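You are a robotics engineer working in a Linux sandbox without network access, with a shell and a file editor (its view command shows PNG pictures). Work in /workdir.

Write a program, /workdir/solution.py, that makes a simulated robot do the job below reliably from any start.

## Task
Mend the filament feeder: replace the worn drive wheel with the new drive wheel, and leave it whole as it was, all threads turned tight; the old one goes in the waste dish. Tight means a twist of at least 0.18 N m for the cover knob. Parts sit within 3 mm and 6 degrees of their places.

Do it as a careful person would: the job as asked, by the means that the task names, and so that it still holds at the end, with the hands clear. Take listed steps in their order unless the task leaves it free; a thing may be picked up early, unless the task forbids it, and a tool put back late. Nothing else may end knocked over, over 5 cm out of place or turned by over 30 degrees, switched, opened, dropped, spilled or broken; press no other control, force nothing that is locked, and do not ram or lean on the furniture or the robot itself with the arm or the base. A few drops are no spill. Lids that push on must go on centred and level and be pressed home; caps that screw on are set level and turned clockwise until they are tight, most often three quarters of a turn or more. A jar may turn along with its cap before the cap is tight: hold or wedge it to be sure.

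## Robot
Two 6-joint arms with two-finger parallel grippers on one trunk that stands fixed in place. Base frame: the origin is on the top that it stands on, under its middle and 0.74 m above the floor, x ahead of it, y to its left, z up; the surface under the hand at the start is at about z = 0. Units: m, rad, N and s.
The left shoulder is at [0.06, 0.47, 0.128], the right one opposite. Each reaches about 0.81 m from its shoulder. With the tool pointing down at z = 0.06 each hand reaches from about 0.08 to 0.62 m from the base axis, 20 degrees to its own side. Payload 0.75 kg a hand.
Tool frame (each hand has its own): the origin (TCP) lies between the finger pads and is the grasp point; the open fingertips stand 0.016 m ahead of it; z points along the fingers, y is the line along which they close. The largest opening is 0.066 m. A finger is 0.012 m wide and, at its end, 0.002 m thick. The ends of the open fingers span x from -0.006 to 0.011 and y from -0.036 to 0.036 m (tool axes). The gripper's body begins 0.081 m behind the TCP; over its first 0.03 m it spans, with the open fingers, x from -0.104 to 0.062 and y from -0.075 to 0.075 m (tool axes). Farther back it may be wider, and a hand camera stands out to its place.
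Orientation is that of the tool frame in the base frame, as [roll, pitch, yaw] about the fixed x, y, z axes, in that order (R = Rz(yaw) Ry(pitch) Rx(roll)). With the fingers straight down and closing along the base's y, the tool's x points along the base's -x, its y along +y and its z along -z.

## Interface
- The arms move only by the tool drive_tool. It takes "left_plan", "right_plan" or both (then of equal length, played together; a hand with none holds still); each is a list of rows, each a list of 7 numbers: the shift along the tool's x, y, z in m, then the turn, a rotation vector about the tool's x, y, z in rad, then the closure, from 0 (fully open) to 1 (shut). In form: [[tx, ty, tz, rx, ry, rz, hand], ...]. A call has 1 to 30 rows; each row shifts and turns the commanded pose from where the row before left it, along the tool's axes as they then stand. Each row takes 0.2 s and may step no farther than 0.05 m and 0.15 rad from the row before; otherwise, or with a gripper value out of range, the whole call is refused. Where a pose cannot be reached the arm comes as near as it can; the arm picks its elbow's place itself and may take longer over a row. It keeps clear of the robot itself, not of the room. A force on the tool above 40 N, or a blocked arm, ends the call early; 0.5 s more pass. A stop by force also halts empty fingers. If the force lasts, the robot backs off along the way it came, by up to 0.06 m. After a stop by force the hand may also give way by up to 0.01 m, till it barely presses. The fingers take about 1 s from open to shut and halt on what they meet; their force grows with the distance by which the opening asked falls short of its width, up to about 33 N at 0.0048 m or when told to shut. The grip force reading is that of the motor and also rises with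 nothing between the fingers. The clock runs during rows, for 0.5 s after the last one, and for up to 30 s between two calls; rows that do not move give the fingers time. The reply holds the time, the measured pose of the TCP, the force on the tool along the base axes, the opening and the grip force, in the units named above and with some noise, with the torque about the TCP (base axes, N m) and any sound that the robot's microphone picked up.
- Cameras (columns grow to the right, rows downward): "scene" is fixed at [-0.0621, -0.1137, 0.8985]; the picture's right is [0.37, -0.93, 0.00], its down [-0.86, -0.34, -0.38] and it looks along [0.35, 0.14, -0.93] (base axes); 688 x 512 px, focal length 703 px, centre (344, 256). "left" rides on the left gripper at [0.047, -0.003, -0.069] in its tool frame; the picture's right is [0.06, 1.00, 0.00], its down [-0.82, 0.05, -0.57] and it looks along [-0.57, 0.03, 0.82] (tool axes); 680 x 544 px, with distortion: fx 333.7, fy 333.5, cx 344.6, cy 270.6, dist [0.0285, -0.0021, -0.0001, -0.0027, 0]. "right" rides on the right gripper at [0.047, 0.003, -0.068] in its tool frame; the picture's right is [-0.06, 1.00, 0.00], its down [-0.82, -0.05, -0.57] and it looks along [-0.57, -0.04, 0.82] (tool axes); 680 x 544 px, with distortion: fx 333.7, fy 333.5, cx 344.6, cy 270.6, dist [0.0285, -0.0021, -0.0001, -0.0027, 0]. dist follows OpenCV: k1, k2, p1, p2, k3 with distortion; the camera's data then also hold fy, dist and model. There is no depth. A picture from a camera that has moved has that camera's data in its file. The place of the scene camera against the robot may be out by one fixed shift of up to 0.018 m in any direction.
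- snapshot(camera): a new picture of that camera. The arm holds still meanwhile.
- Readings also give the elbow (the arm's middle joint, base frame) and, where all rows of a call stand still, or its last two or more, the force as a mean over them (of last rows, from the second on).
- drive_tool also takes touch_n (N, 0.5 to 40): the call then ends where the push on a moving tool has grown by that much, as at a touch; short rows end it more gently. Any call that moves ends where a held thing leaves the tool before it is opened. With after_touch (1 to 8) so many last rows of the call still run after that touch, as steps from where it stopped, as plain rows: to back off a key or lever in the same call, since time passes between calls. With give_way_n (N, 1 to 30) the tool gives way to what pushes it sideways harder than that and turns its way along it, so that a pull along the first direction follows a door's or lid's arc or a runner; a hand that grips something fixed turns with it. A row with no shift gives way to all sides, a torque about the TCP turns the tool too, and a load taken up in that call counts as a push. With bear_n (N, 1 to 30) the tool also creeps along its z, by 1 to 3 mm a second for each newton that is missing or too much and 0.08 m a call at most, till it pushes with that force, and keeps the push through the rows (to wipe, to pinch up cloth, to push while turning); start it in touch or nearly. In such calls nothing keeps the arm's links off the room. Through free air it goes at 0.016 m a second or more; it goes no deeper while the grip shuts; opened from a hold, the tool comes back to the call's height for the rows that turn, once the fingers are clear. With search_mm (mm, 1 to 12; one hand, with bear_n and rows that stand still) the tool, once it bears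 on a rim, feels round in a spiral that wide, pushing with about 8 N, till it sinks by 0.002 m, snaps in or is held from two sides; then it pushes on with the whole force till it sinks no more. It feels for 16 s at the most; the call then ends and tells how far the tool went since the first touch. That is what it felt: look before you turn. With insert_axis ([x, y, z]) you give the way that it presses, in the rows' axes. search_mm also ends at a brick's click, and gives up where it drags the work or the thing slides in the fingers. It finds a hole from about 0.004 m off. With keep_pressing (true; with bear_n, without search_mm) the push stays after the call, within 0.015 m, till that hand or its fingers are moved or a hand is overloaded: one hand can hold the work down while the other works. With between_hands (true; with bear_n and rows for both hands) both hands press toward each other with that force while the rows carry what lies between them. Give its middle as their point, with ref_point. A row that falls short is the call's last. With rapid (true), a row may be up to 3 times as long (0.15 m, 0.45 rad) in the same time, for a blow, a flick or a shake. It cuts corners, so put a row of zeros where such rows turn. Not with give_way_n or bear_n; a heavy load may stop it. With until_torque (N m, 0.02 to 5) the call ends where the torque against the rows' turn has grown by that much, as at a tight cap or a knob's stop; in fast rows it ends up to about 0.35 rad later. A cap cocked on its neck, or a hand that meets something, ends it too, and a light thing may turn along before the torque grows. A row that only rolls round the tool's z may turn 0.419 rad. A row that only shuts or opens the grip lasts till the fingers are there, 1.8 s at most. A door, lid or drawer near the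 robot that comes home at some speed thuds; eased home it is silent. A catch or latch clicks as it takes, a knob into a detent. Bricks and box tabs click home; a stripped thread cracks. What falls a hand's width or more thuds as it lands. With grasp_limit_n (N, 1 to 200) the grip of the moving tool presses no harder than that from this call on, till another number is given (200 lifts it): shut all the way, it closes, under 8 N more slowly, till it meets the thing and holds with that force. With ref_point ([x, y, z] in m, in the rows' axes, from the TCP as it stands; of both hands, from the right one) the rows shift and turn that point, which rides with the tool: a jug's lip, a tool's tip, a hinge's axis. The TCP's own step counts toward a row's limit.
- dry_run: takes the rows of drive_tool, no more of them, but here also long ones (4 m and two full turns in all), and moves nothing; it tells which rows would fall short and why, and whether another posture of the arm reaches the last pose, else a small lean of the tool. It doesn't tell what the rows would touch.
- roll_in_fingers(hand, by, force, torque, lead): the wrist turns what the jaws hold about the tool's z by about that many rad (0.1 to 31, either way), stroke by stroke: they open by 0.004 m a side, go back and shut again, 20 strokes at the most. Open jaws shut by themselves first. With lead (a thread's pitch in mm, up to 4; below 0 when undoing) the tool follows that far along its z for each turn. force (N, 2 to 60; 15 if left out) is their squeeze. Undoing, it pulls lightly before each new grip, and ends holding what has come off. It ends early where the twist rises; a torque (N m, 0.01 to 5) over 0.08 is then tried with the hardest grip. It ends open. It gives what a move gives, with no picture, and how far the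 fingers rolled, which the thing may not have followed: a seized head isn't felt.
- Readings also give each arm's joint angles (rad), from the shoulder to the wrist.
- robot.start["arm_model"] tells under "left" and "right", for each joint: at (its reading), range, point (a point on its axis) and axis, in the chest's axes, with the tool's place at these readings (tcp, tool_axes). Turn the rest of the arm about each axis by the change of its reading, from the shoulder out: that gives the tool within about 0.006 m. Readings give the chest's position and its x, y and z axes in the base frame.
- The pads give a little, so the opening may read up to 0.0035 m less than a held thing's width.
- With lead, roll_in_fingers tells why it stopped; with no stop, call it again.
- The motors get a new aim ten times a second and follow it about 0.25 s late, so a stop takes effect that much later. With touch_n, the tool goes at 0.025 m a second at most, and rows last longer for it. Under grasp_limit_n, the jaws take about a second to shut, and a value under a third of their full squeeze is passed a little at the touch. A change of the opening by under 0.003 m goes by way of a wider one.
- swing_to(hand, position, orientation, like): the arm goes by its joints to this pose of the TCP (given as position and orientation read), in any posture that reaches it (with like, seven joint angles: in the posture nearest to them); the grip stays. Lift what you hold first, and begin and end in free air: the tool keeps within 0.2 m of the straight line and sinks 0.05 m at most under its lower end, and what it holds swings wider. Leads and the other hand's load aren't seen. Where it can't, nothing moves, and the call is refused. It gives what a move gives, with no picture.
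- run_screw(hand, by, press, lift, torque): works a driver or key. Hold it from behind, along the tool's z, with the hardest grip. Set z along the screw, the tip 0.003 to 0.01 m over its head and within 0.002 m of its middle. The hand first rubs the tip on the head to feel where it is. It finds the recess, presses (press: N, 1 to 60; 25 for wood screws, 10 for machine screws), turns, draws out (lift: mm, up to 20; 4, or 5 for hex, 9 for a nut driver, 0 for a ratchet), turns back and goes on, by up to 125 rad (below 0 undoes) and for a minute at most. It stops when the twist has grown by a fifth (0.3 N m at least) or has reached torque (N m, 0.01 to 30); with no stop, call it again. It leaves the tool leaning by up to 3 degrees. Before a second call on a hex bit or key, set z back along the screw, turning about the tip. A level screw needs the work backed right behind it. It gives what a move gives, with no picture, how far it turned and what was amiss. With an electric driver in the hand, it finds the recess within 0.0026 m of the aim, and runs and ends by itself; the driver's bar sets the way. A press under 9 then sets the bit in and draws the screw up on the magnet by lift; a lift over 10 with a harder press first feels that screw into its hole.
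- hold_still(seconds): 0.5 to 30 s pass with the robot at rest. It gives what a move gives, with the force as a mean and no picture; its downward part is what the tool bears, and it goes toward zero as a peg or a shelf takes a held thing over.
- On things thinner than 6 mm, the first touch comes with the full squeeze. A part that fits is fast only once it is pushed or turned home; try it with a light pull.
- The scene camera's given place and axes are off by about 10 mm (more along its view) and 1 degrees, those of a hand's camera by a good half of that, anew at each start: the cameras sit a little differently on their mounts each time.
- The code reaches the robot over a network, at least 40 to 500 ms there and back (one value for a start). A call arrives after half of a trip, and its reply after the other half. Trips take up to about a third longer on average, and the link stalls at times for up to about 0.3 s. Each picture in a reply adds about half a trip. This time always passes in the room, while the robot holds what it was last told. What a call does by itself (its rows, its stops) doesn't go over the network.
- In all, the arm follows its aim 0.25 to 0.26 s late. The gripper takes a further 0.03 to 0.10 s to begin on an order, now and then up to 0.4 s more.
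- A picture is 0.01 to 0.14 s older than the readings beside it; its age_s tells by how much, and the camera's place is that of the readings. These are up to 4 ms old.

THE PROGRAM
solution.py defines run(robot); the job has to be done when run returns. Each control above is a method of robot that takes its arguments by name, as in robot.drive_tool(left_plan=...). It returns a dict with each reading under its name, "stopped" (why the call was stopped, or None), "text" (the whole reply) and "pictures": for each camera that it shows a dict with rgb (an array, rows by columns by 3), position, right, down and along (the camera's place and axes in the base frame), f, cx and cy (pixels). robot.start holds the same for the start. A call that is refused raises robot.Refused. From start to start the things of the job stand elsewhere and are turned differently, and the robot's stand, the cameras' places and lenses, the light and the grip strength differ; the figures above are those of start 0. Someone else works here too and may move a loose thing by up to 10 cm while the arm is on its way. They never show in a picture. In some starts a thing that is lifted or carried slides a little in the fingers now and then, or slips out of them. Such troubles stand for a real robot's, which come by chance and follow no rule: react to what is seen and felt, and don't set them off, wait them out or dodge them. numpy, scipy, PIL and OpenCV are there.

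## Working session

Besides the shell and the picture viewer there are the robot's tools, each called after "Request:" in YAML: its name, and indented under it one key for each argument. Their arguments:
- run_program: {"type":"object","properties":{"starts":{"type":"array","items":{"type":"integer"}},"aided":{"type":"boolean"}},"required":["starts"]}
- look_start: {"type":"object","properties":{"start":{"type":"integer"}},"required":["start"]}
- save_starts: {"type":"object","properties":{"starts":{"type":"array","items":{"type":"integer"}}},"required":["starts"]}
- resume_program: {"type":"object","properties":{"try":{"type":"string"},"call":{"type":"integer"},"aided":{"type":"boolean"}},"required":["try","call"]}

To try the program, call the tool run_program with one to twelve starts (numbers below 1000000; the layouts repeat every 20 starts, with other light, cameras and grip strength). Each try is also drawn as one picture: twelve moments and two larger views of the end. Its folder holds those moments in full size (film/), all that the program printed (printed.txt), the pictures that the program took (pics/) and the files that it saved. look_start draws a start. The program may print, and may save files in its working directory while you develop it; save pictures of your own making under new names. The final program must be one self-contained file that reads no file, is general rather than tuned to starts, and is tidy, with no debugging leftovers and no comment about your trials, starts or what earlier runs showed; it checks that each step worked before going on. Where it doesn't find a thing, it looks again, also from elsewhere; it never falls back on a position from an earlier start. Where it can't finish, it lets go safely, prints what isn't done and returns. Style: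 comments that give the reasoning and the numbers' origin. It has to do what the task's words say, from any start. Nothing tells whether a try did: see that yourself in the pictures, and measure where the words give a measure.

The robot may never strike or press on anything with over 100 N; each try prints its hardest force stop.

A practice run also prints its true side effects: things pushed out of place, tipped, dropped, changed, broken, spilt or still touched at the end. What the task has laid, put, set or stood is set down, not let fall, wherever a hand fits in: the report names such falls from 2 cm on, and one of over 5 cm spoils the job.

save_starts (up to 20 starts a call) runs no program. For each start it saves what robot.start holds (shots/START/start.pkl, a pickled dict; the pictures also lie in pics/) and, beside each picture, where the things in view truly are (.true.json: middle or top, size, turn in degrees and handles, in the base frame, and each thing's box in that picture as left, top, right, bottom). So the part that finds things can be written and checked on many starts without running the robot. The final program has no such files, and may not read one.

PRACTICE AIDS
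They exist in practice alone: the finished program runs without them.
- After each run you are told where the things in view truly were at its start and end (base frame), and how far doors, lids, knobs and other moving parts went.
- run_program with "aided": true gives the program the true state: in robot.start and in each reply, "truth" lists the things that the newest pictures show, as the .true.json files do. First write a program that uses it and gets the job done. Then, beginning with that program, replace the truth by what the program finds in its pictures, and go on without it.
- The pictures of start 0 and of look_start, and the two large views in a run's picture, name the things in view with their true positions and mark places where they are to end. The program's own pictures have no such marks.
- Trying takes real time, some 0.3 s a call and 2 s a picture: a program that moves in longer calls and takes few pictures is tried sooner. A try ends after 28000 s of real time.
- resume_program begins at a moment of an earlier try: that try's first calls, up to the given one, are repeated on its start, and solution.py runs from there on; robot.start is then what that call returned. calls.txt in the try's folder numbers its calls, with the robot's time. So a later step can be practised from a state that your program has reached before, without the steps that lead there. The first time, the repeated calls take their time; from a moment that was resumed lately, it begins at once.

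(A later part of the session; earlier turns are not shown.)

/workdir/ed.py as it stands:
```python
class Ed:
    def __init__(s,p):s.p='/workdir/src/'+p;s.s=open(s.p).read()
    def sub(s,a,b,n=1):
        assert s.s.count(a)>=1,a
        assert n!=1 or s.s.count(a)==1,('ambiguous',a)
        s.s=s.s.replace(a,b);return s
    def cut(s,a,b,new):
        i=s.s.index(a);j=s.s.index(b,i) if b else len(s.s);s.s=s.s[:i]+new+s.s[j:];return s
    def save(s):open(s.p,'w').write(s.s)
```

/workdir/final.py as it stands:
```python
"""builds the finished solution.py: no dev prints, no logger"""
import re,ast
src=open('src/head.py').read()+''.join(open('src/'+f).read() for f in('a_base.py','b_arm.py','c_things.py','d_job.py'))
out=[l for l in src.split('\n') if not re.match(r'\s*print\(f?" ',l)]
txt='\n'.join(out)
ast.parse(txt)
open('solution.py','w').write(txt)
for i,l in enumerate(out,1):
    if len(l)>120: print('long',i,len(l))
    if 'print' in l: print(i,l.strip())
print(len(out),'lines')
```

```bash
cd /workdir; sed -n 860,1300p solution.py
```

```text
        along = np.cross(self.facing_up(pose)[:3, 2], across)
        return frame(R, middle + (self.lead + offset) * along) @ shift(z=self.middle[2] - self.pinch[2] - TIP)


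# ------------------------------------------------------------------ the job

TRAVEL = 0.15       # height of the TCP at which hand and load clear the feeder
REACH = 0.55        # level distance from the shoulder up to which a hand works well pointing down
BACK = -0.22        # a wall may stand this far behind the trunk
LEAN = np.pi / 6    # up to this lean the gripper's body stays clear of the table
STEEP = np.pi / 4   # and up to this one when it works on top of the feeder
THREAD = 0.006      # the knob runs off its thread this far above the cover
ON_PEGS = 0.008     # a part this near to its seat can only get lower than its pegs by being on them
TWIST = 0.33        # N m: the 0.18 asked for, plus the wrist's friction and the reading's scatter
LIGHT, FIRM = 0.45, 1.0     # how hard the hand presses on the knob while it turns it
PLATE, DECK, TOP = 0.013, 0.06, 0.086   # heights of the feeder's base plate, its deck, and its cover or pegs
LOBE = np.pi / 5    # the knob has ten lobes
ALL_ROUND = np.radians(np.arange(0, 360, 12))
FEEDER, TABLE, HAND, WASTE, ASTRAY = "on its seat", "on the table", "in the hand", "in the waste dish", "astray"

# By how much (m, rad) a guessed pose may be off, for a thing that stands and for one that may lean.
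STANDING, LEANING = [0.02, 0.02, 0.006, 0.02, 0.02, 0.2], [0.008, 0.008, 0.008, 0.2, 0.2, 0.2]
# A part in plain sight has over 0.85 of its edges in place. Chance fits stay under 0.8 in a wide
# search, and under 0.7 near one pose.
SURE, LIKELY, FOUND = 0.85, 0.8, 0.7


@cache
def hand_shape(opening):
    """Bodies round the fingers, the camera and the gripper itself, in the tool's frame."""
    fingers = [(x, side * (500 * opening + thick), z) for side in (-1, 1)
               for z, xs, thick in ((16, (-6, 11), 3), (-81, (-20, 34), 33)) for x in xs]
    return [Solid(fingers), block((25, 85), (-25, 25), (-130, -52)), block((-115, 70), (-75, 75), (-300, -81))]


def clearance(poses, things, opening=OPENING):
    """The least distance between the hand, at any of these poses, and these things or the wall."""
    points = np.vstack([apply(thing.pose, piece.edges[::2, :3]) for thing in things for piece in thing.shape])
    return min(min(body.gap_to(apply(inv(T), points)), apply(T, body.corners)[:, 0].min() - BACK)
               for T in poses for body in hand_shape(opening))


def approach(T):
    """Both ends of the hand's last stretch toward a grasp."""
    return [T @ shift(z=-0.04), T]


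class Job:
    def __init__(self, robot):
        self.robot = robot
        self.arms = [Arm(robot, side) for side in ("left", "right")]
        self.arm = None         # the arm at work; the other one is parked
        self.held = None        # the part in its fingers
        self.in_hand = None     # that part's pose in the tool's frame
        self.missed = []        # the tool's poses at which a grasp has failed
        self.failures = 0       # how many looks and steps have failed
        self.table = None       # the scene picture with nothing moved yet
        self.scene_shift = np.zeros(3)
        self.rise = 0.0         # height of the knob's foot over the cover
        self.stud = None        # where the knob stood when the hand came to it
        self.tight = False
        self.dropped = None     # where over the feeder the cover left the fingers, till it is found again
        self.face_down = False  # whether the cover has turned over in a fall

        wheel = dict(seat=(0, 0, 60.3), free=77, holes=[(0, 0, 0)], pinch=(0, 0, 4), width=16.8, opening=24,
                     turns=[0], grips=range(0, 360, 12), headings=[90, -90])
        self.worn = Part("worn wheel", wheel_shape(9.0), (18, 18, 14.8), [ANY], FEEDER, **wheel)
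        self.new = Part("new wheel", wheel_shape(8.7), (18, 18, 14.8), [YELLOW, ANY], TABLE, **wheel)
        # The lead lets the camera see the feeder past the held cover's end.
        self.cover = Part("cover", cover_shape(), (80, 52, 8), [TEAL], FEEDER, seat=(0, 0, 78), free=99.5,
                          holes=[(*STUD, 0), (*PIN, 0), (-PIN[0], PIN[1], 0)], pinch=(0, -0.9, 1.5), lead=7,
                          width=51.6, opening=64.6, turns=[-4, 0, 4, 176, 180, 184], grips=[0, 180], headings=[0, 180])
        self.knob = Part("knob", knob_shape(), (27, 27, 13.3), [YELLOW], FEEDER, seat=(*STUD, 86), free=99.5,
                         holes=[(0, 0, 0)], pinch=(0, 0, 5.5), width=25.4, opening=38.4,
                         turns=range(0, 36, 6), grips=range(0, 360, 36), headings=range(0, 360, 12))
        self.parts = [self.worn, self.new, self.cover, self.knob]
        self.feeder = Thing("feeder", None, (108, 88, 100))
        self.waste = Thing("waste dish", dish_shape(22), (120, 100, 22), [RED])
        self.spares = Thing("spares dish", dish_shape(13), (120, 100, 13), [GREEN])
        self.pole = Thing("pole", pole_shape(), (120, 120, 500))    # the robot's trunk
        self.pole.pose = np.eye(4)
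        self.bare_feeder = feeder_shape()
        self.put(self.new, TABLE)

    def put(self, part, place):
        """Note where a part is now, and what the feeder then looks like."""
        part.place, self.held = place, part if place == HAND else None
        self.feeder.shape = list(self.bare_feeder)
        if FEEDER in (self.worn.place, self.new.place):
            self.feeder.shape += wheel_shape(8.85, 60.3)
        if self.cover.place == FEEDER:
            self.feeder.shape += cover_shape(78)
        if self.knob.place == FEEDER:
            self.feeder.shape.append(cylinder(*STUD, (86, 105), 14.5, drawn=False))

    def lying(self, but=None):
        """The things known to stand on the table."""
        things = [self.pole, self.feeder, self.waste, self.spares]
        things += [part for part in self.parts if part.place in (TABLE, WASTE)]
        return [thing for thing in things if thing.pose is not None and thing is not but]

    def seat_of(self, part, rise=0.0):
        return self.feeder.pose @ shift(*part.seat) @ shift(z=rise)

    # ---- getting about

    def merit(self, poses, things, opening=OPENING):
        """Rate the hand's poses: first by reach and 3 mm of room, then by more room and an easy wrist."""
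        room = clearance(poses, things, opening)
        strain, overreach = max(map(self.arm.strain, poses)), max(map(self.arm.overreach, poses))
        return 100 * (min(room - 0.003, 0) - overreach) - 10 * (strain > 1) + min(room, 0.03) - 0.006 * strain

    def travel(self, goal):
        """Rise to the travel height and go over to a pose's place, round the pole."""
        arm = self.arm

        def aloft(T):
            return arm.within_reach(shift(z=max(0, TRAVEL - T[2, 3])) @ T)

        def hub(T):
            """A place ahead of the pole, or beside it, where the hand can turn all round; with this pose's heading."""
            x, y = (0.23, 0.1) if T[0, 3] > 0.02 else (-0.04, 0.26)
            place = x, np.sign(arm.shoulder[1]) * y, TRAVEL
            wrist = np.clip(arm.wrist_at(T), -2.5, 2.5) + arm.bearing(place) - arm.bearing(T[:3, 3])
            return hanging(place, arm.bearing(place) - np.clip(wrist, -WRIST, WRIST))

        if arm.pose[2, 3] < TRAVEL - 0.01:
            arm.move(aloft(arm.pose))
        route = [aloft(goal)]
        if clearance(arm.between(arm.pose, route[0]), [self.pole]) < 0.02:
            route = [hub(arm.pose), hub(goal)] + route
        for T in route:
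            arm.move(T, 0.035)

    def hover(self, place):
        """Go to above a place, or as near to it as pole and reach allow, and open empty fingers wide.

        After a failure the camera looks from another side.
        """
        arm, wrist = self.arm, (0, 1.5, -1.5)[self.failures % 3]
        place = place[:2] * max(1, 0.13 / norm(place[:2]))
        poses = [arm.within_reach(hanging((*place, TRAVEL), heading)) for heading in ALL_ROUND]
        self.travel(max(poses, key=lambda T: self.merit([T], [self.pole]) - 0.005 * abs(arm.wrist_at(T) - wrist)))
        if not self.held and arm.closure > 0.1:
            arm.grip(OPENING)

    def park(self):
        """Take the arm to its own side, out of the other's way and out of the scene picture."""
        side = np.sign(self.arm.shoulder[1])
        self.travel(hanging((0.3, side * 0.47, 0.16), -side * 0.8))

    def use(self, arm):
        if self.arm not in (arm, None):
            self.park()
        self.arm = arm

    def nearest_arm(self, place):
        return min(self.arms, key=lambda arm: arm.span(place))

    def carrier(self, start, goal):
        """The arm for a way: one that reaches both ends, else the one that reaches the first."""
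        arms = [arm for arm in self.arms if max(arm.span(start), arm.span(goal)) < REACH]
        return min(arms, key=lambda arm: arm.span(goal)) if arms else self.nearest_arm(start)

    # ---- looking

    def overview(self):
        """A scene picture, with the dishes' places brought up to date from it."""
        view = View(self.robot.snapshot(camera="scene")["pictures"]["scene"])
        view.pose = shift(*self.scene_shift) @ view.pose
        self.sight_dishes(view)
        return view

    def look(self):
        """A hand picture with the fingers and their load masked; the load is measured on the way."""
        arm = self.arm
        view = arm.look()
        if self.held:
            self.check_hold()
            self.sight_load(view)
            view.block_out(apply(arm.pose @ self.in_hand, corners_of(self.held.shape)))
        for side in (-1, 1):
            view.block_out(apply(arm.pose, finger_corners(arm.width, side)))
        return view

    def lookouts(self, near):
        """Pictures of the whole table: the scene camera's, then the hands' from all over, nearest first."""
        self.park()
        yield self.overview()
        spots = [np.array([x, y, 0]) for x in (0.17, 0.33) for y in (-0.27, -0.09, 0.09, 0.27)]
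        if not self.held:       # behind the pole only the arm of that side can go
            spots += [np.array([-0.04, y, 0]) for y in (-0.22, 0.22)]
        for spot in sorted(spots, key=lambda spot: norm(spot - near)):
            if not self.held:
                self.use(self.nearest_arm(spot))
            self.hover(spot)
            view = self.look()
            self.sight_dishes(view)
            yield view

    def at_hand(self, pose):
        """Whether a place is on the work table, within the arms' reach."""
        x, y = place = pose[:2, 3]
        return x > BACK + 0.07 and abs(y) < 0.45 and norm(place) > 0.065 and self.nearest_arm(place).span(place) < 0.7

    def sight_dishes(self, view, tolerance=1.0):
        for dish in (self.waste, self.spares):
            dish.pose = next(filter(self.at_hand, dish.candidates(view, 0.0, tolerance)), dish.pose)

    def holds(self):
        return self.held is not None and self.arm.width > self.held.width - 0.004

    def check_hold(self):
        if not self.holds():
            raise Trouble(f"the {self.held.name} has left the fingers")

    def sight_load(self, view):
        """Measure the held part, which may have slid or swung between the pads."""
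        tool, part, spread = self.arm.pose, self.held, [0.005] * 3 + [0.1] * 3
        fit = match(view, [tool @ self.in_hand], part.shape, 0.004, spread)
        if fit[1] < 0.75:
            slid = [tool @ shift(z=out) @ tipped(self.in_hand, turn([0, swing, 0]), np.array([0, 0, TIP / 2]))
                    for swing in np.radians(range(-90, 91, 10)) for out in (-0.004, 0, 0.004)]
            guesses = [T for pose in slid for T in turned(pose, part.turns)]
            fit = best_of([fit, match(view, guesses, part.shape, 0.006, spread)])
        if fit[1] > 0.65:
            self.in_hand = inv(tool) @ fit[0]

    def calibrate(self):
        """Measure the hand camera's place with the pale table behind the dark fingers."""
        arm, side, fits = self.arm, np.sign(self.arm.shoulder[1]), []
        for heading in (1.1, 1.7, 0.5):
            self.travel(hanging((0.26, side * 0.47, TRAVEL), -side * heading))
            arm.move(shift(z=-0.04) @ arm.pose)
            fits.append(arm.find_mount())
            if fits[-1][1] > SURE:
                break
        arm.mount, share = best_of(fits)
        if share < 0.5:
            raise Trouble(f"the {arm.side} camera does not show its fingers")

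    def survey(self):
        """Measure both hand cameras, and find the feeder, the dishes and the new wheel."""
        for arm in self.arms:
            self.use(arm)
            self.calibrate()
        self.park()
        self.table = self.overview()
        self.feeder.pose = self.closed_feeder(self.table)
        if self.feeder.pose is None:
            self.seek_feeder()
        seen = self.feeder.pose[:3, 3]
        self.use(self.nearest_arm(seen))
        self.seek_feeder()
        # The scene camera is out by a fixed shift of a few centimetres at the most.
        if norm(self.feeder.pose[:3, 3] - seen) < 0.05:
            self.scene_shift = self.feeder.pose[:3, 3] - seen
        self.table.pose = shift(*self.scene_shift) @ self.table.pose
        self.sight_dishes(self.table, 8)    # if the picture's border cuts one off, a corner of it will do for now
        self.new.pose = next(iter(self.likely_places(self.new, self.table)), None)

    # ---- finding the feeder

    def closed_feeder(self, view):
        """The feeder's pose by the colours of its cover and knob, or None."""
        for cover in filter(self.at_hand, self.cover.candidates(view, 0.078)):
            for knob in self.knob.candidates(view, TOP):
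                x, y = apply(inv(cover), knob[:3, 3])[:2]
                if abs(x) < 0.01 and 0.01 < abs(y) < 0.03:
                    return cover @ standing((0, 0, -0.078), np.pi * (y > 0))
        return None

    def sight_feeder(self, view, span, level):
        """Measure the feeder. With `level`, it also tells by how much the arm's readings are out."""
        arm, feeder = self.arm, self.feeder
        guess = shift(z=-feeder.pose[2, 3]) @ feeder.pose
        spread = [0.02, 0.02, 0.02, 0.06, 0.06, 0.15] if level else [0.02, 0.02, 0.002, 0.003, 0.003, 0.1]
        least = 0.05 if self.held is self.cover and not level else 0.25

        def enough(T, share, margin=0.0):
            # Glare takes many of its edges; but a poor fit that has strayed may have caught on the wrong ones.
            strayed = norm(arm.gap(guess, T) / ([0.003] * 3 + [0.03] * 3)) > 1
            return share > (0.65 if strayed else 0.45) + margin

        T, share = match(view, [guess], feeder.shape, 0.004, spread, least)
        if not enough(T, share, 0.2):
            wider = match(view, turned(guess, np.radians(range(-20, 21, 4))), feeder.shape, span, spread, 2 * least)
            T, share = best_of([(T, share), wider])
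        if not enough(T, share):
            return False
        if level:
            T = inv(view.pose) @ T
            arm.level_by(T)
            view.pose = arm.camera
            T = view.pose @ T
        feeder.pose = upright(T, 0.085)
        return True

    def check_feeder(self, level=False):
        """Measure the feeder from close by. Under the held cover too little of it may show."""
        view = self.look()
        if self.held is self.cover:
            self.sight_feeder(view, 0.008, False)
        elif not self.sight_feeder(view, 0.025, level):
            raise Trouble("the feeder is not where it was")
        return view

    def visit_feeder(self):
        """Look for the feeder at its last place: from above, or from beside if the cover is in the way."""
        if self.held is self.cover:
            over = self.cover.grasp(self.seat_of(self.cover, 0.055), self.heading_at_feeder(self.cover))
            self.travel(max((over @ shift(y=y) for y in (-0.085, 0.085)), key=lambda T: self.merit([T], [self.pole])))
        else:
            self.hover(self.feeder.pose[:3, 3])
        return self.sight_feeder(self.look(), 0.055, True)

    def seek_feeder(self):
        feeder = self.feeder
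        if feeder.pose is not None and self.visit_feeder():
            return
        for view in self.lookouts((0.25, 0, 0) if feeder.pose is None else feeder.pose[:3, 3]):
            pose = self.closed_feeder(view)
            if pose is None and feeder.pose is not None:
                T, share = match(view, turned(feeder.pose, np.radians(range(-90, 91, 6))), feeder.shape, 0.12,
                                 [0.02, 0.02, 0.002, 0.003, 0.003, 0.1])
                pose = upright(T, 0) if share > 0.5 else None
            if pose is not None:
                feeder.pose = pose
                if self.visit_feeder():
                    return
        raise Trouble("the feeder was not found")

    def seated(self, part, view):
        """Measure a part that should be on its seat; tell whether it is."""
        knob = part is self.knob
        guesses = turned(self.seat_of(part, self.rise * knob), part.turns if knob else [0])
        T, share = match(view, guesses, part.shape, 0.004, [0.002, 0.002, 0.01, 0.03, 0.03, 0.3])
        T = inv(self.seat_of(part)) @ T
        # One picture tells a height to about 2 mm.
        if share < 0.6 or norm(T[:2, 3]) > 0.003 or T[2, 3] > 0.0035 + THREAD * knob or tilt_of(T) > 0.07:
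            return False
        part.pose = self.seat_of(part, T[2, 3]) @ standing((0, 0, 0), yaw_of(T))
        if knob:
            self.rise = T[2, 3]
        return True

    # ---- finding loose parts

    def has_room(self, part, T):
        """Whether a part can be at this pose: not in another part's place, nor in the feeder but on its own peg."""
        if part is self.cover:      # it may lie on a part, or hang on any peg by its middle hole
            return True
        middle = apply(T, part.middle)
        if any(other.gap_to(middle) < 0.012 for other in self.parts if other in self.lying(but=part)):
            return False
        local = apply(inv(self.feeder.pose), middle)
        return norm((local - part.seat)[:2]) < 0.008 or min(piece.gap_to(local) for piece in self.feeder.shape) > 0.002

    def likely_places(self, part, view):
        """Where a loose part may be by its colour. One that has gone astray may also lie on the feeder."""
        feeder = view.silhouette(apply(self.feeder.pose, corners_of(self.feeder.shape)), 6)
        places = part.candidates(view, 0.002, 2.2, feeder)
        if part.place == ASTRAY:
            levels = [DECK, TOP] if part is self.cover else [TOP if self.cover.place == FEEDER else DECK]
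            for z in [PLATE] + levels:
                places = [T for T in part.candidates(view, z, 2.2) if self.feeder.gap_to(T[:3, 3]) == 0] + places
        return [T for T in places if self.at_hand(T) and self.has_room(part, T)]

    def sight(self, part, view, searches, enough):
        """Measure a loose part by the best of these searches (guesses, span, spread); tell whether it was found."""
        def fits():
            for guesses, span, spread in searches:
                height = apply(guesses[0], part.middle)[2]
                bare = view.without(self.feeder.shape, self.feeder.pose, height + 0.025)
                T, share = match(bare, guesses, part.shape, span, spread, 0.65)
                # A smaller round thing nearer to the camera looks alike, and so do the two wheels but for the brass.
                risen = apply(T, part.middle)[2] - height
                yellow = view.share_of(YELLOW, apply(T, corners_of(part.shape))) > 0.15
                if abs(risen) < 0.018 and yellow == (YELLOW in part.hues) and self.has_room(part, T):
                    yield T, share

        T, share = best_of(fits())
        if share > enough:
            # The arm's readings lean by up to 6 degrees, so what leans by less than twice that stands,
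            # unless it is so long that one end is then 8 mm higher, as on a dish's rim.
            stands = tilt_of(T) < min(0.2, 0.008 / part.size[0])
            part.pose = upright(part.facing_up(T), part.size[2]) if stands else T
        return share > enough

    def by_feeder(self, part):
        return part.place == ASTRAY and self.feeder.gap_to(part.pose[:3, 3]) < 0.03

    def look_at(self, part):
        """A hand picture. The feeder is measured first if the part may lie on it."""
        view, before = self.look(), self.feeder.pose
        if self.by_feeder(part) and self.sight_feeder(view, 0.025, True):
            part.pose = self.feeder.pose @ inv(before) @ part.pose
        return view

    def follow(self, part, span):
        """Measure a loose part afresh near its last pose. It may have tipped, settled or rolled a little."""
        view, leans = self.look_at(part), tilt_of(part.pose) > 0.01
        if self.sight(part, view, [([part.pose], span, LEANING if leans else STANDING)], FOUND):
            return
        settled = [tipped(part.pose, turn(angles), apply(part.pose, part.middle))
                   for angles in product((0, -0.25, 0.25), repeat=3)]
        if not self.sight(part, view, [(settled, span, LEANING)], LIKELY):
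            raise Trouble(f"the {part.name} is not where it was")

    def visit(self, part):
        """Look for a loose part from above its last place; tell whether it was found."""
        self.hover(part.pose[:3, 3])
        view = self.look_at(part)
        self.sight_dishes(view)
        # Beyond 0.35 m a wheel is under 17 pixels wide, and any speck fits it.
        places = [T for T in self.likely_places(part, view) if norm(T[:3, 3] - view.pose[:3, 3]) < 0.35]
        places = places[:8] + [upright(part.facing_up(part.pose), 0)]
        if self.by_feeder(part):
            places += [self.seat_of(part)]
            if ANY in part.hues:    # a wheel's colour is lost among the shadows there: try the whole deck
                places += [self.feeder.pose @ shift(0.016 * x, 0.017 * y, DECK)
                           for x in range(-2, 3) for y in (-1, 0, 1)]
        stands = [(turned(T, part.turns), 0.008, STANDING) for T in places]
        leans = [(part.postures(T), 0.008, LEANING) for T in places]
        return self.sight(part, view, stands, SURE) or self.sight(part, view, stands + leans, LIKELY)

    def seek(self, part):
        """Find a loose part, and note what kind of place it is in."""
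        def places():
            yield from [part.pose] * 3 * (part.pose is not None)
            for view in self.lookouts((self.feeder if part.pose is None else part).pose[:3, 3]):
                for pose in self.likely_places(part, view)[:2]:
                    self.use(self.nearest_arm(pose[:3, 3]))
                    yield pose

        for part.pose in places():
            if self.visit(part):
                part.pose = part.facing_up(part.pose)
                if self.dropped is not None:
                    # The cover's faces look alike. But it tumbles off the feeder, and as a rule it has
                    # made half a turn if it lies flat and more than its width from where it fell.
```

```bash
cd /workdir; sed -n 1300,1730p solution.py
```

```text
                    # made half a turn if it lies flat and more than its width from where it fell.
                    self.face_down ^= tilt_of(part.pose) < 0.15 and norm(part.pose[:2, 3] - self.dropped) > 0.05
                    self.dropped = None
                return self.put(part, self.place_of(part))
            self.failures += 1
        raise Trouble(f"the {part.name} was not found")

    def place_of(self, part):
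        middle = apply(part.pose, part.middle)
        if middle[2] < 0.045:
            in_dish = part is self.worn and self.waste.pose is not None and self.waste.gap_to(middle) == 0
            return WASTE if in_dish else TABLE
        if norm(middle - apply(self.seat_of(part), part.middle)) < 0.015:
            self.put(part, FEEDER)
            view = self.look()
            if self.sight_feeder(view, 0.025, True) and self.seated(part, view):
                return FEEDER
        return ASTRAY

    # ---- taking

    def heading_at_feeder(self, part, lean=0.0):
        return max(part.headings,
                   key=lambda heading: self.merit(approach(part.grasp(self.seat_of(part), heading, lean)), [self.pole]))

    def best_grip(self, part):
        """Heading and lean of the hand for a loose part: along the part's axis, as far as there is room.

        The knob is taken from its top; for the others either end will do.
        """
        wanted = self.heading_at_feeder(part)

        def merit(grip):
            T = part.grasp(part.pose, *grip)
            tried = sum(norm(Arm.gap(T, old) / ([0.01] * 3 + [0.4] * 3)) < 1 for old in self.missed)
            askew = (dip_of if part is self.knob else tilt_of)(inv(part.pose) @ T)
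            return (self.merit(approach(T), self.lying(but=part), part.opening)
                    - 0.2 * askew - 0.1 * tried - 0.04 * (part is self.cover and grip[0] != wanted))

        most = STEEP if part is self.cover and part.place == ASTRAY else LEAN
        grips = [grip for grip in product(part.grips, LEAN * np.array([0, -0.5, 0.5, -1, 1]))
                 if tilt_of(part.grasp(part.pose, *grip)) < most + 0.1]
        if not grips:
            raise Trouble(f"the {part.name} leans too steeply to be taken")
        grips.sort(key=merit, reverse=True)
        arm, place = self.arm, part.pose[:3, 3]
        if arm.span(place) < 0.25:
            # So near, the arm's own base may be in the hand's way; and the place is known only to a centimetre.
            for margin, grip in product((0.012, 0.004), grips):
                nearer = shift(*yaw_turn(arm.bearing(place)) @ [-margin, 0, 0])
                if arm.reaches(approach(nearer @ part.grasp(part.pose, *grip))):
                    return grip
        return grips[0]

    def close_on(self, part, grip, measure):
        """Come down round a part, measuring it afresh at each height, and shut the fingers on it."""
        arm = self.arm

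        def grasp(height):
            return part.grasp(part.pose, *grip) @ shift(z=-height)

        self.travel(grasp(0.04))
        arm.grip(part.opening)
        for height in (0.04, 0.018, 0.006):
            arm.move(grasp(height))
            measure(height)
        self.missed.append(grasp(0))
        arm.move(grasp(0))
        self.take_hold(part)
        self.missed.pop()

    def take_hold(self, part):
        arm = self.arm
        if abs(arm.grip(0) - part.width) > 0.003:
            raise Trouble(f"the fingers missed the {part.name}")
        hand = arm.pose @ frame(turn([np.pi, 0, 0]))    # its z axis points from the part to the hand
        self.in_hand = inv(arm.pose) @ hand @ part.facing_up(inv(hand) @ part.pose)
        # The fingers centre it, and since they hold it, it is near their tips.
        middle = apply(self.in_hand, part.middle)
        tips = middle.clip([-part.lead - 0.006, 0, 0.005], [-part.lead + 0.006, 0, TIP + 0.002])
        self.in_hand = shift(*tips - middle) @ self.in_hand
        self.put(part, HAND)

    def pull_off(self, part):
        """Draw the held part straight up off its pegs, watching that the feeder stays behind."""
        arm = self.arm
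        top, before = arm.pose, self.misplacement(part)[1]
        for rise in (0.004, 0.010, part.free - part.seat[2] + 0.008):
            arm.move(shift(z=rise) @ top, 0.004)
            laden = arm.upthrust < -11.5    # friction alone reads as up to 9 N, with the feeder's weight as 18
            if not laden:
                self.check_feeder()
            if laden or rise > 0.008 and self.misplacement(part)[1] < before + 0.002:
                arm.move(top, 0.004)
                self.let_go(part, FEEDER)
                raise Trouble(f"the {part.name} does not come off")

    def take_off(self, part, lean=0.0):
        def measure(height):
            self.check_feeder(level=height > 0.01)
            part.pose = self.seat_of(part)

        part.pose = self.seat_of(part)
        self.close_on(part, (self.heading_at_feeder(part, lean), lean), measure)
        self.pull_off(part)

    def take_loose(self, part, grip):
        self.close_on(part, grip, lambda height: self.follow(part, 0.025 if height > 0.02 else 0.006))

    def pick_up(self, part, goal):
        if part.pose is not None:
            self.use(self.carrier(part.pose[:3, 3], goal))
        self.seek(part)
        place, on_feeder = part.pose[:3, 3], part.place == ASTRAY
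        if part.place not in (TABLE, ASTRAY) or part is not self.due():
            return      # it has turned up where it may stay
        if self.arm.span(place) > REACH and self.arm is not self.nearest_arm(place):
            return      # it has turned up on the other arm's side
        self.take_loose(part, self.best_grip(part))
        if on_feeder:
            self.pull_off(part)

    # ---- putting down

    def holding(self, place, heading):
        """The tool's pose that has the held part upright with its foot at this place.

        The hand leans by 30 degrees at the most. A wheel that was taken lying then still
        leans as much, well short of the 50 at which it would fall on its side again.
        """
        T = standing(place, heading - heading_of(inv(self.in_hand))) @ inv(self.in_hand)
        axis = np.cross(T[:3, 2], [0, 0, -1])
        return tipped(T, turn(max(0, dip_of(T) - LEAN) * axis / (norm(axis) + 1e-9)), place + self.held.middle)

    def free_spot(self, part, arms):
        """Bare table that these arms reach, with room for the part and for the hand."""
        spots = np.array([(x, y, 0) for x in np.arange(0.1, 0.4, 0.01) for y in np.arange(-0.34, 0.35, 0.01)])
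        radius = norm(part.size[:2]) / 2
        wanted = 0.035 if dip_of(self.in_hand) < 1 else 0.1     # a leaning hand needs more, and its part may roll
        spans = np.array([norm(spots[:, :2] - arm.shoulder[:2], axis=1) for arm in arms])
        room = np.min([thing.gap_to(spots) - radius for thing in self.lying(but=part)]
                      + [norm(spots - self.feeder.pose[:3, 3], axis=1) - 0.11, norm(spots, axis=1) - 0.16], axis=0)
        # The scene picture shows the table's edge, and whatever else may lie about.
        _, saturation, brightness = self.table.tints
        bare = (saturation < 0.2) & (brightness > 0.5) & (self.table.clear > 0)
        rim = spots[:, None] + ring(0, 0, 0, radius + 0.6 * wanted, 16)
        share = bare[self.table.index(self.table.pixel(apply(inv(self.table.pose), rim)))].mean(1)
        merit = (np.minimum(room, wanted) + 0.1 * share - (spans.max(0) > REACH - 0.005)
                 - 0.03 * np.abs(spans - 0.36).max(0) - 0.03 * norm(spots - self.feeder.pose[:3, 3], axis=1))
        return spots[merit.argmax()]

    def set_down(self, part, spot, place, headings=ALL_ROUND):
        arm = self.arm

        def merit(heading):
            return self.merit([self.holding(spot, heading)], self.lying(), part.opening)

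        # If there is a choice, the hand should also be able to take it again from the other side.
        heading = max(headings, key=lambda heading: merit(heading) + 0.02 * merit(heading + np.pi))
        self.travel(self.holding(spot, heading))
        arm.move(self.holding(spot + [0, 0, 0.04], heading))
        view = self.look()
        if place == WASTE and view.share_of(RED, ring(*spot, 0.03, 12)) < 0.6:
            self.waste.pose = None
            raise Trouble("the waste dish is not where it was")
        arm.move(self.holding(spot + [0, 0, 0.012], heading), 0.01)
        if not arm.lower(0.03):
            raise Trouble(f"there was nothing under the {part.name}")
        self.let_go(part, TABLE)
        arm.move(shift(z=0.04) @ arm.pose)
        self.follow(part, 0.01)
        self.put(part, place)

    def let_go(self, part, place):
        self.check_hold()
        part.pose = self.arm.pose @ self.in_hand
        if tilt_of(part.pose) < np.arctan2(*part.size[1:]):     # it leans too little to fall on its side
            part.pose = upright(part.pose, part.middle[2])
        self.arm.release(part.opening)
        self.put(part, place)

    def put_aside(self, part, arms):
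        self.overview()
        self.set_down(part, self.free_spot(part, arms), TABLE)

    def discard(self, part):
        self.overview()
        if self.waste.pose is None and all(self.waste.pose is None for _ in self.lookouts(self.feeder.pose[:3, 3])):
            raise Trouble("the waste dish was not found")
        self.hover(self.waste.pose[:3, 3])
        self.sight_dishes(self.look())
        self.set_down(part, self.waste.pose[:3, 3] + [0, 0, 0.004], WASTE)      # its floor is 4 mm thick

    def turn_cover(self):
        """Lay the held cover on its other face.

        The hand takes it 12 mm from one end, leans back till it stands on the other end, and leads
        it on over that end and down, while it swivels between the pads.
        """
        arm, cover = self.arm, self.cover
        again = self.failures < 5       # it fits either way up, so a trouble here is no reason to give up
        self.face_down = again
        self.overview()
        spot = self.free_spot(cover, [arm])
        # The hand leans sideways. Outward it would come into line with the forearm, where the wrist flips.
        sideways = arm.bearing(spot) + np.radians([-80, -65, 65, 80])
        self.set_down(cover, spot, TABLE, sideways)
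        grips = [(heading, LEAN, -0.028 - cover.lead) for heading in cover.grips]
        self.take_loose(cover, max(grips, key=lambda grip: self.merit(
            approach(cover.grasp(cover.pose, *grip)), self.lying(but=cover), cover.opening)))
        self.in_hand = inv(arm.pose) @ cover.pose

        def arc(heading):
            """The hand's poses. They are 8 mm nearer to the cover's end than it is long, lest that skid."""
            end = hanging(spot, heading) @ shift(x=-0.04)
            return [end @ frame(turn([0, -past, 0])) @ frame(turn([0, past - lean, 0]), (0, 0, -0.06)) @ shift(z=-TIP)
                    for past, lean in np.radians([range(5, 80, 10), (65, 65, 65, 62, 55, 45, 35, 25)]).T]

        heading = max(sideways, key=lambda heading: self.merit(arc(heading), self.lying(), cover.opening))
        self.travel(hanging(spot, heading))
        for height in (0.12, 0.02):
            arm.move(shift(z=height) @ arc(heading)[0])
        self.face_down = False
        with arm.light_grip():
            for T in arc(heading):
                arm.move(T, 0.006, touching=True)
            tips = apply(arm.pose, (0, 0, TIP)) * [1, 1, 0]
            self.in_hand = inv(arm.pose) @ standing(tips, heading_of(arm.pose @ self.in_hand))
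            self.let_go(cover, TABLE)
        arm.move(shift(z=0.05) @ arm.pose)
        self.follow(cover, 0.045)
        if (cover.pose[:3, 3] - tips) @ yaw_turn(heading)[:, 0] < 0:
            self.face_down = again
            raise Trouble("the cover has swung back onto the same face")

    # ---- putting on

    def well_held(self, part):
        """Whether the held part can go on with the hand nearly upright, and at a heading that has room."""
        turn_left = heading_of(inv(self.in_hand)) - self.heading_at_feeder(part)
        return tilt_of(self.in_hand) < 0.2 and (part is not self.cover or np.cos(turn_left) > 0)

    def misplacement(self, part):
        """How far the held part's holes are from their pegs, and its foot above its seat."""
        T = inv(self.seat_of(part)) @ self.arm.pose @ self.in_hand
        return norm((apply(T, part.holes) - part.holes)[:, :2], axis=1).max(), T[2, 3]

    def slip_on(self, part):
        """Bring the held part's holes over their pegs and lower it till it rests."""
        arm, heading = self.arm, self.heading_at_feeder(part)
        top, rest = part.free - part.seat[2], THREAD * (part is self.knob)

        def at(height):
            spin = 0 if part is self.cover else heading - heading_of(inv(self.in_hand))
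            return self.seat_of(part, height) @ standing((0, 0, 0), spin) @ inv(self.in_hand)

        def measure(level=False):
            self.check_feeder(level)
            return self.misplacement(part)

        if part is self.cover:
            self.seek_feeder()
        self.travel(at(top + 0.03))
        for _ in range(3):
            for gap in (0.03, 0.018, 0.01):
                arm.move(at(top + gap), 0.012)
                measure(level=gap > 0.015)
            for gap in (0.006, 0.005, 0.004, 0.004):
                arm.move(at(top + gap), least=LEAST_FINE_STEP)
                aside, height = measure()
                if aside < 0.001:       # the pegs' tapers guide it in from there
                    break
            for push in range(4):
                touched = arm.lower(max(0, height) + 0.004)
                aside, height = measure()
                if height < -0.006:
                    raise Trouble(f"there was nothing under the {part.name}")
                if height < rest + 0.004:
                    if touched and aside < ON_PEGS:
                        return
                elif height < top - 0.004:      # it has jammed on its way down: set it straight
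                    arm.move(at(height), touching=True)
                elif push == 0:
                    # On the peg's taper a push is enough, and circling there would drag the feeder about.
                    if arm.bear() < 0.003:
                        arm.bear(search_mm=4)
                    aside, height = self.misplacement(part)
                else:
                    break
            self.pull_off(part)
        raise Trouble(f"the {part.name} would not go on")

    def fit(self, part):
        self.slip_on(part)
        self.let_go(part, FEEDER)
        self.rise = THREAD
        self.arm.move(shift(z=0.025) @ self.arm.pose, 0.01)
        if not self.seated(part, self.check_feeder()):
            raise Trouble(f"the {part.name} is not on its seat")

    # ---- the knob

    def over_knob(self, heading, height=0.0):
        """The hand's pose round the knob. When that is down it stays higher, lest a fingertip catch the cover."""
        return self.knob.grasp(self.seat_of(self.knob, max(self.rise, 0.002) + height), heading)

    def plan_stroke(self):
        """The headings, against the feeder, between which the wrist works the knob: half a turn where there is room."""
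        def sweep(first):
            return [self.over_knob(first + LOBE * k) for k in np.arange(-0.5, lobes + 0.6, 0.5)]

        for lobes in (5, 4, 3):
            first = max(ALL_ROUND, key=lambda first: self.merit(sweep(first), [self.pole]))
            poses = sweep(first)
            if clearance(poses, [self.pole]) > 0.008 and all(abs(self.arm.wrist_at(T)) < WRIST for T in poses):
                break
        return first, first + LOBE * lobes

    def measure_knob(self, level=False):
        if not self.seated(self.knob, self.check_feeder(level)):
            raise Trouble("the knob is not on its stud")

    def reach_knob(self, heading):
        self.travel(self.over_knob(heading))
        self.arm.grip(self.knob.opening)
        for height in (0.03, 0.014, 0.005, 0):
            self.arm.move(self.over_knob(heading, height))
            self.measure_knob(level=height > 0.01)
        self.stud = self.knob.pose[:2, 3]

    def grip_knob(self):
        """Shut the fingers with each pad across two lobes: so the grip is firmest and turns nothing by itself."""
        arm, knob = self.arm, self.knob
        heading = yaw_of(knob.pose) + LOBE * round((heading_of(arm.pose) - yaw_of(knob.pose)) / LOBE)
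        # A hand that is slightly off centre walks the feeder away grip by grip, so it aims a little back.
        back = np.clip(0.2 * (self.stud - knob.pose[:2, 3]), -0.0012, 0.0012)
        goal = shift(*back) @ self.over_knob(heading - yaw_of(self.feeder.pose))
        arm.settle(goal)
        if abs(arm.grip(0) - knob.width) > 0.003:
            raise Trouble("the fingers missed the knob")

    def turn_knob(self, angle, pace, press, **options):
        """Grip the knob and turn it; tell whether it went all the way.

        The hand presses meanwhile: the feeder turns along unless it is held down.
        """
        arm = self.arm
        self.grip_knob()
        arm.press(press)
        return arm.roll(angle, pace, **options)

    def spin_knob(self, angle):
        """Turn the knob unless it binds, as it may at either end of its thread; tell whether it ran freely.

        Near those ends the stroke is slow: a fast one runs on for 0.35 rad after a stop, feeder and all.
        """
        pace = 0.4 if 0.0016 < self.rise < THREAD - 0.001 else 0.11
        return self.turn_knob(angle, pace, LIGHT, until_torque=0.1)

    def regrip_knob(self, heading):
        """Open, turn the wrist back to this heading, and tell how far the knob has risen since the last look."""
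        arm, before = self.arm, self.rise
        arm.release(self.knob.opening)
        if (sunk := self.over_knob(heading)[2, 3] - arm.pose[2, 3]) > 0.003:
            arm.move(shift(z=sunk) @ arm.pose)
        if lobes := round((arm.wrist_at(self.over_knob(heading)) - arm.wrist_at(arm.pose)) / LOBE):
            arm.roll(lobes * LOBE)
        self.measure_knob()
        return self.rise - before

    def unscrew(self):
        """Undo the knob till it rises no more, and lift it off.

        A turn and a half is 1.5 mm on its thread, and successive looks differ by up to 0.6 mm by themselves.
        """
        (first, last), rises = self.plan_stroke(), []
        strokes = int(np.ceil(2.9 * np.pi / (last - first)))
        self.reach_knob(first)
        free = False
        while len(rises) < strokes or self.rise < THREAD - 0.002 or sum(rises[-strokes:]) > 0.0007:
            if len(rises) > 8 * strokes:
                raise Trouble("the knob does not come off its thread")
            tight = not free and self.rise < 0.002
            free = self.turn_knob(-2 * LOBE, 0.1, FIRM) if tight else self.spin_knob(first - last)
            rises.append(self.regrip_knob(first))
        self.grip_knob()
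        self.take_hold(self.knob)
        self.pull_off(self.knob)

    def screw(self):
        """Run the knob down and tighten it. If it doesn't run, it comes off for a new start."""
        (first, last), rises = self.plan_stroke(), []
        self.reach_knob(last)
        while len(rises) < 6 or sum(rises[-6:]) < -0.0006:
            free = self.spin_knob(last - first)
            rises.append(self.regrip_knob(last))
            if not free and self.rise < 0.002:
                return self.tighten(last)
        return self.unscrew() if self.rise > THREAD / 2 else self.turn_over()

    def turn_over(self):
        """Take off a knob that spins on the cover: its thread takes from one face only, and it is upside down.

        Twice the hand takes it leaning one way and sets it down leaning the other. The first time
        tips it by 75 degrees, past the 64 at which it falls on its rim; the second sets it upright.
        """
        knob = self.knob
        self.take_off(knob, STEEP)
        self.in_hand = knob.flipped(self.in_hand)
        self.put_aside(knob, [self.arm])
        self.take_loose(knob, self.best_grip(knob))

    def tighten(self, heading):
        """Twist the knob till, in a fresh grip, it stands the full twist and hardly turns."""
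        knob = self.knob
        for _ in range(8):
            before = inv(self.feeder.pose) @ knob.pose
            # Pads that start on a crest slip by up to 20 degrees before they lie flat and catch.
            reached = not self.turn_knob(0.55, 0.025, FIRM, until_torque=TWIST)
            self.regrip_knob(heading)
            gained = (yaw_of(before) - yaw_of(inv(self.feeder.pose) @ knob.pose) + 0.15) % LOBE - 0.15
            if reached and gained < 0.06:
                self.tight = True
                return
        raise Trouble("the knob does not get tight")

    # ---- the order of work

    def due(self):
        """The part to be dealt with next, or None when the job is done."""
        order = [part for part in self.parts if part.place in (HAND, ASTRAY)]
```

```bash
cd /workdir; cat > e9.py <<'EOF'
from ed import Ed
e=Ed('d_job.py')
e.sub("""        The hand takes it 12 mm from one end, leans back till it stands on the other end, and leads
        it on over that end and down, while it swivels between the pads.
""","""        The hand takes it 12 mm from one end and leans back till the cover stands on its other end.
        Then it leads the cover on over that end and down, letting it swivel between the pads.
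""")
e.sub("""        again = self.failures < 5       # it fits either way up, so a trouble here is no reason to give up
        self.face_down = again
""","""        retry = self.failures < 5       # it fits either way up, so a trouble here is no reason to give up
        self.face_down = retry
""")
e.sub("""            self.face_down = again
""","""            self.face_down = retry
""")
e.save()
EOF
python3 e9.py; python3 final.py; python3 -m py_compile solution.py && awk 'length>120{print FILENAME": "FNR": "length}' solution.py; grep -n "again\b" solution.py | grep -v '#' | head; tail -12 solution.py; cp solution.py old/solution_061.py; cp -r src old/src_17
```

```text
1806 print(f"Trouble: {trouble}.")
1829 print(f"Giving up: {trouble}.")
1831 print("Not done: " + "; ".join(job.undone()) + "." if job.undone() else "Done.")
1832 lines
9:moved or has slipped out of the fingers is looked for and taken up again.
1428:        leans as much, well short of the 50 at which it would fall on its side again.
        items = [f"the {part.name} is not {goal}" for part, goal in goals.items() if part.place != goal]
        return items + ["the knob has not been tightened"] * (not self.tight)


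def run(robot):
    job = Job(robot)
    try:
        job.mend()
    except Trouble as trouble:
        print(f"Giving up: {trouble}.")
    job.leave()
    print("Not done: " + "; ".join(job.undone()) + "." if job.undone() else "Done.")
```

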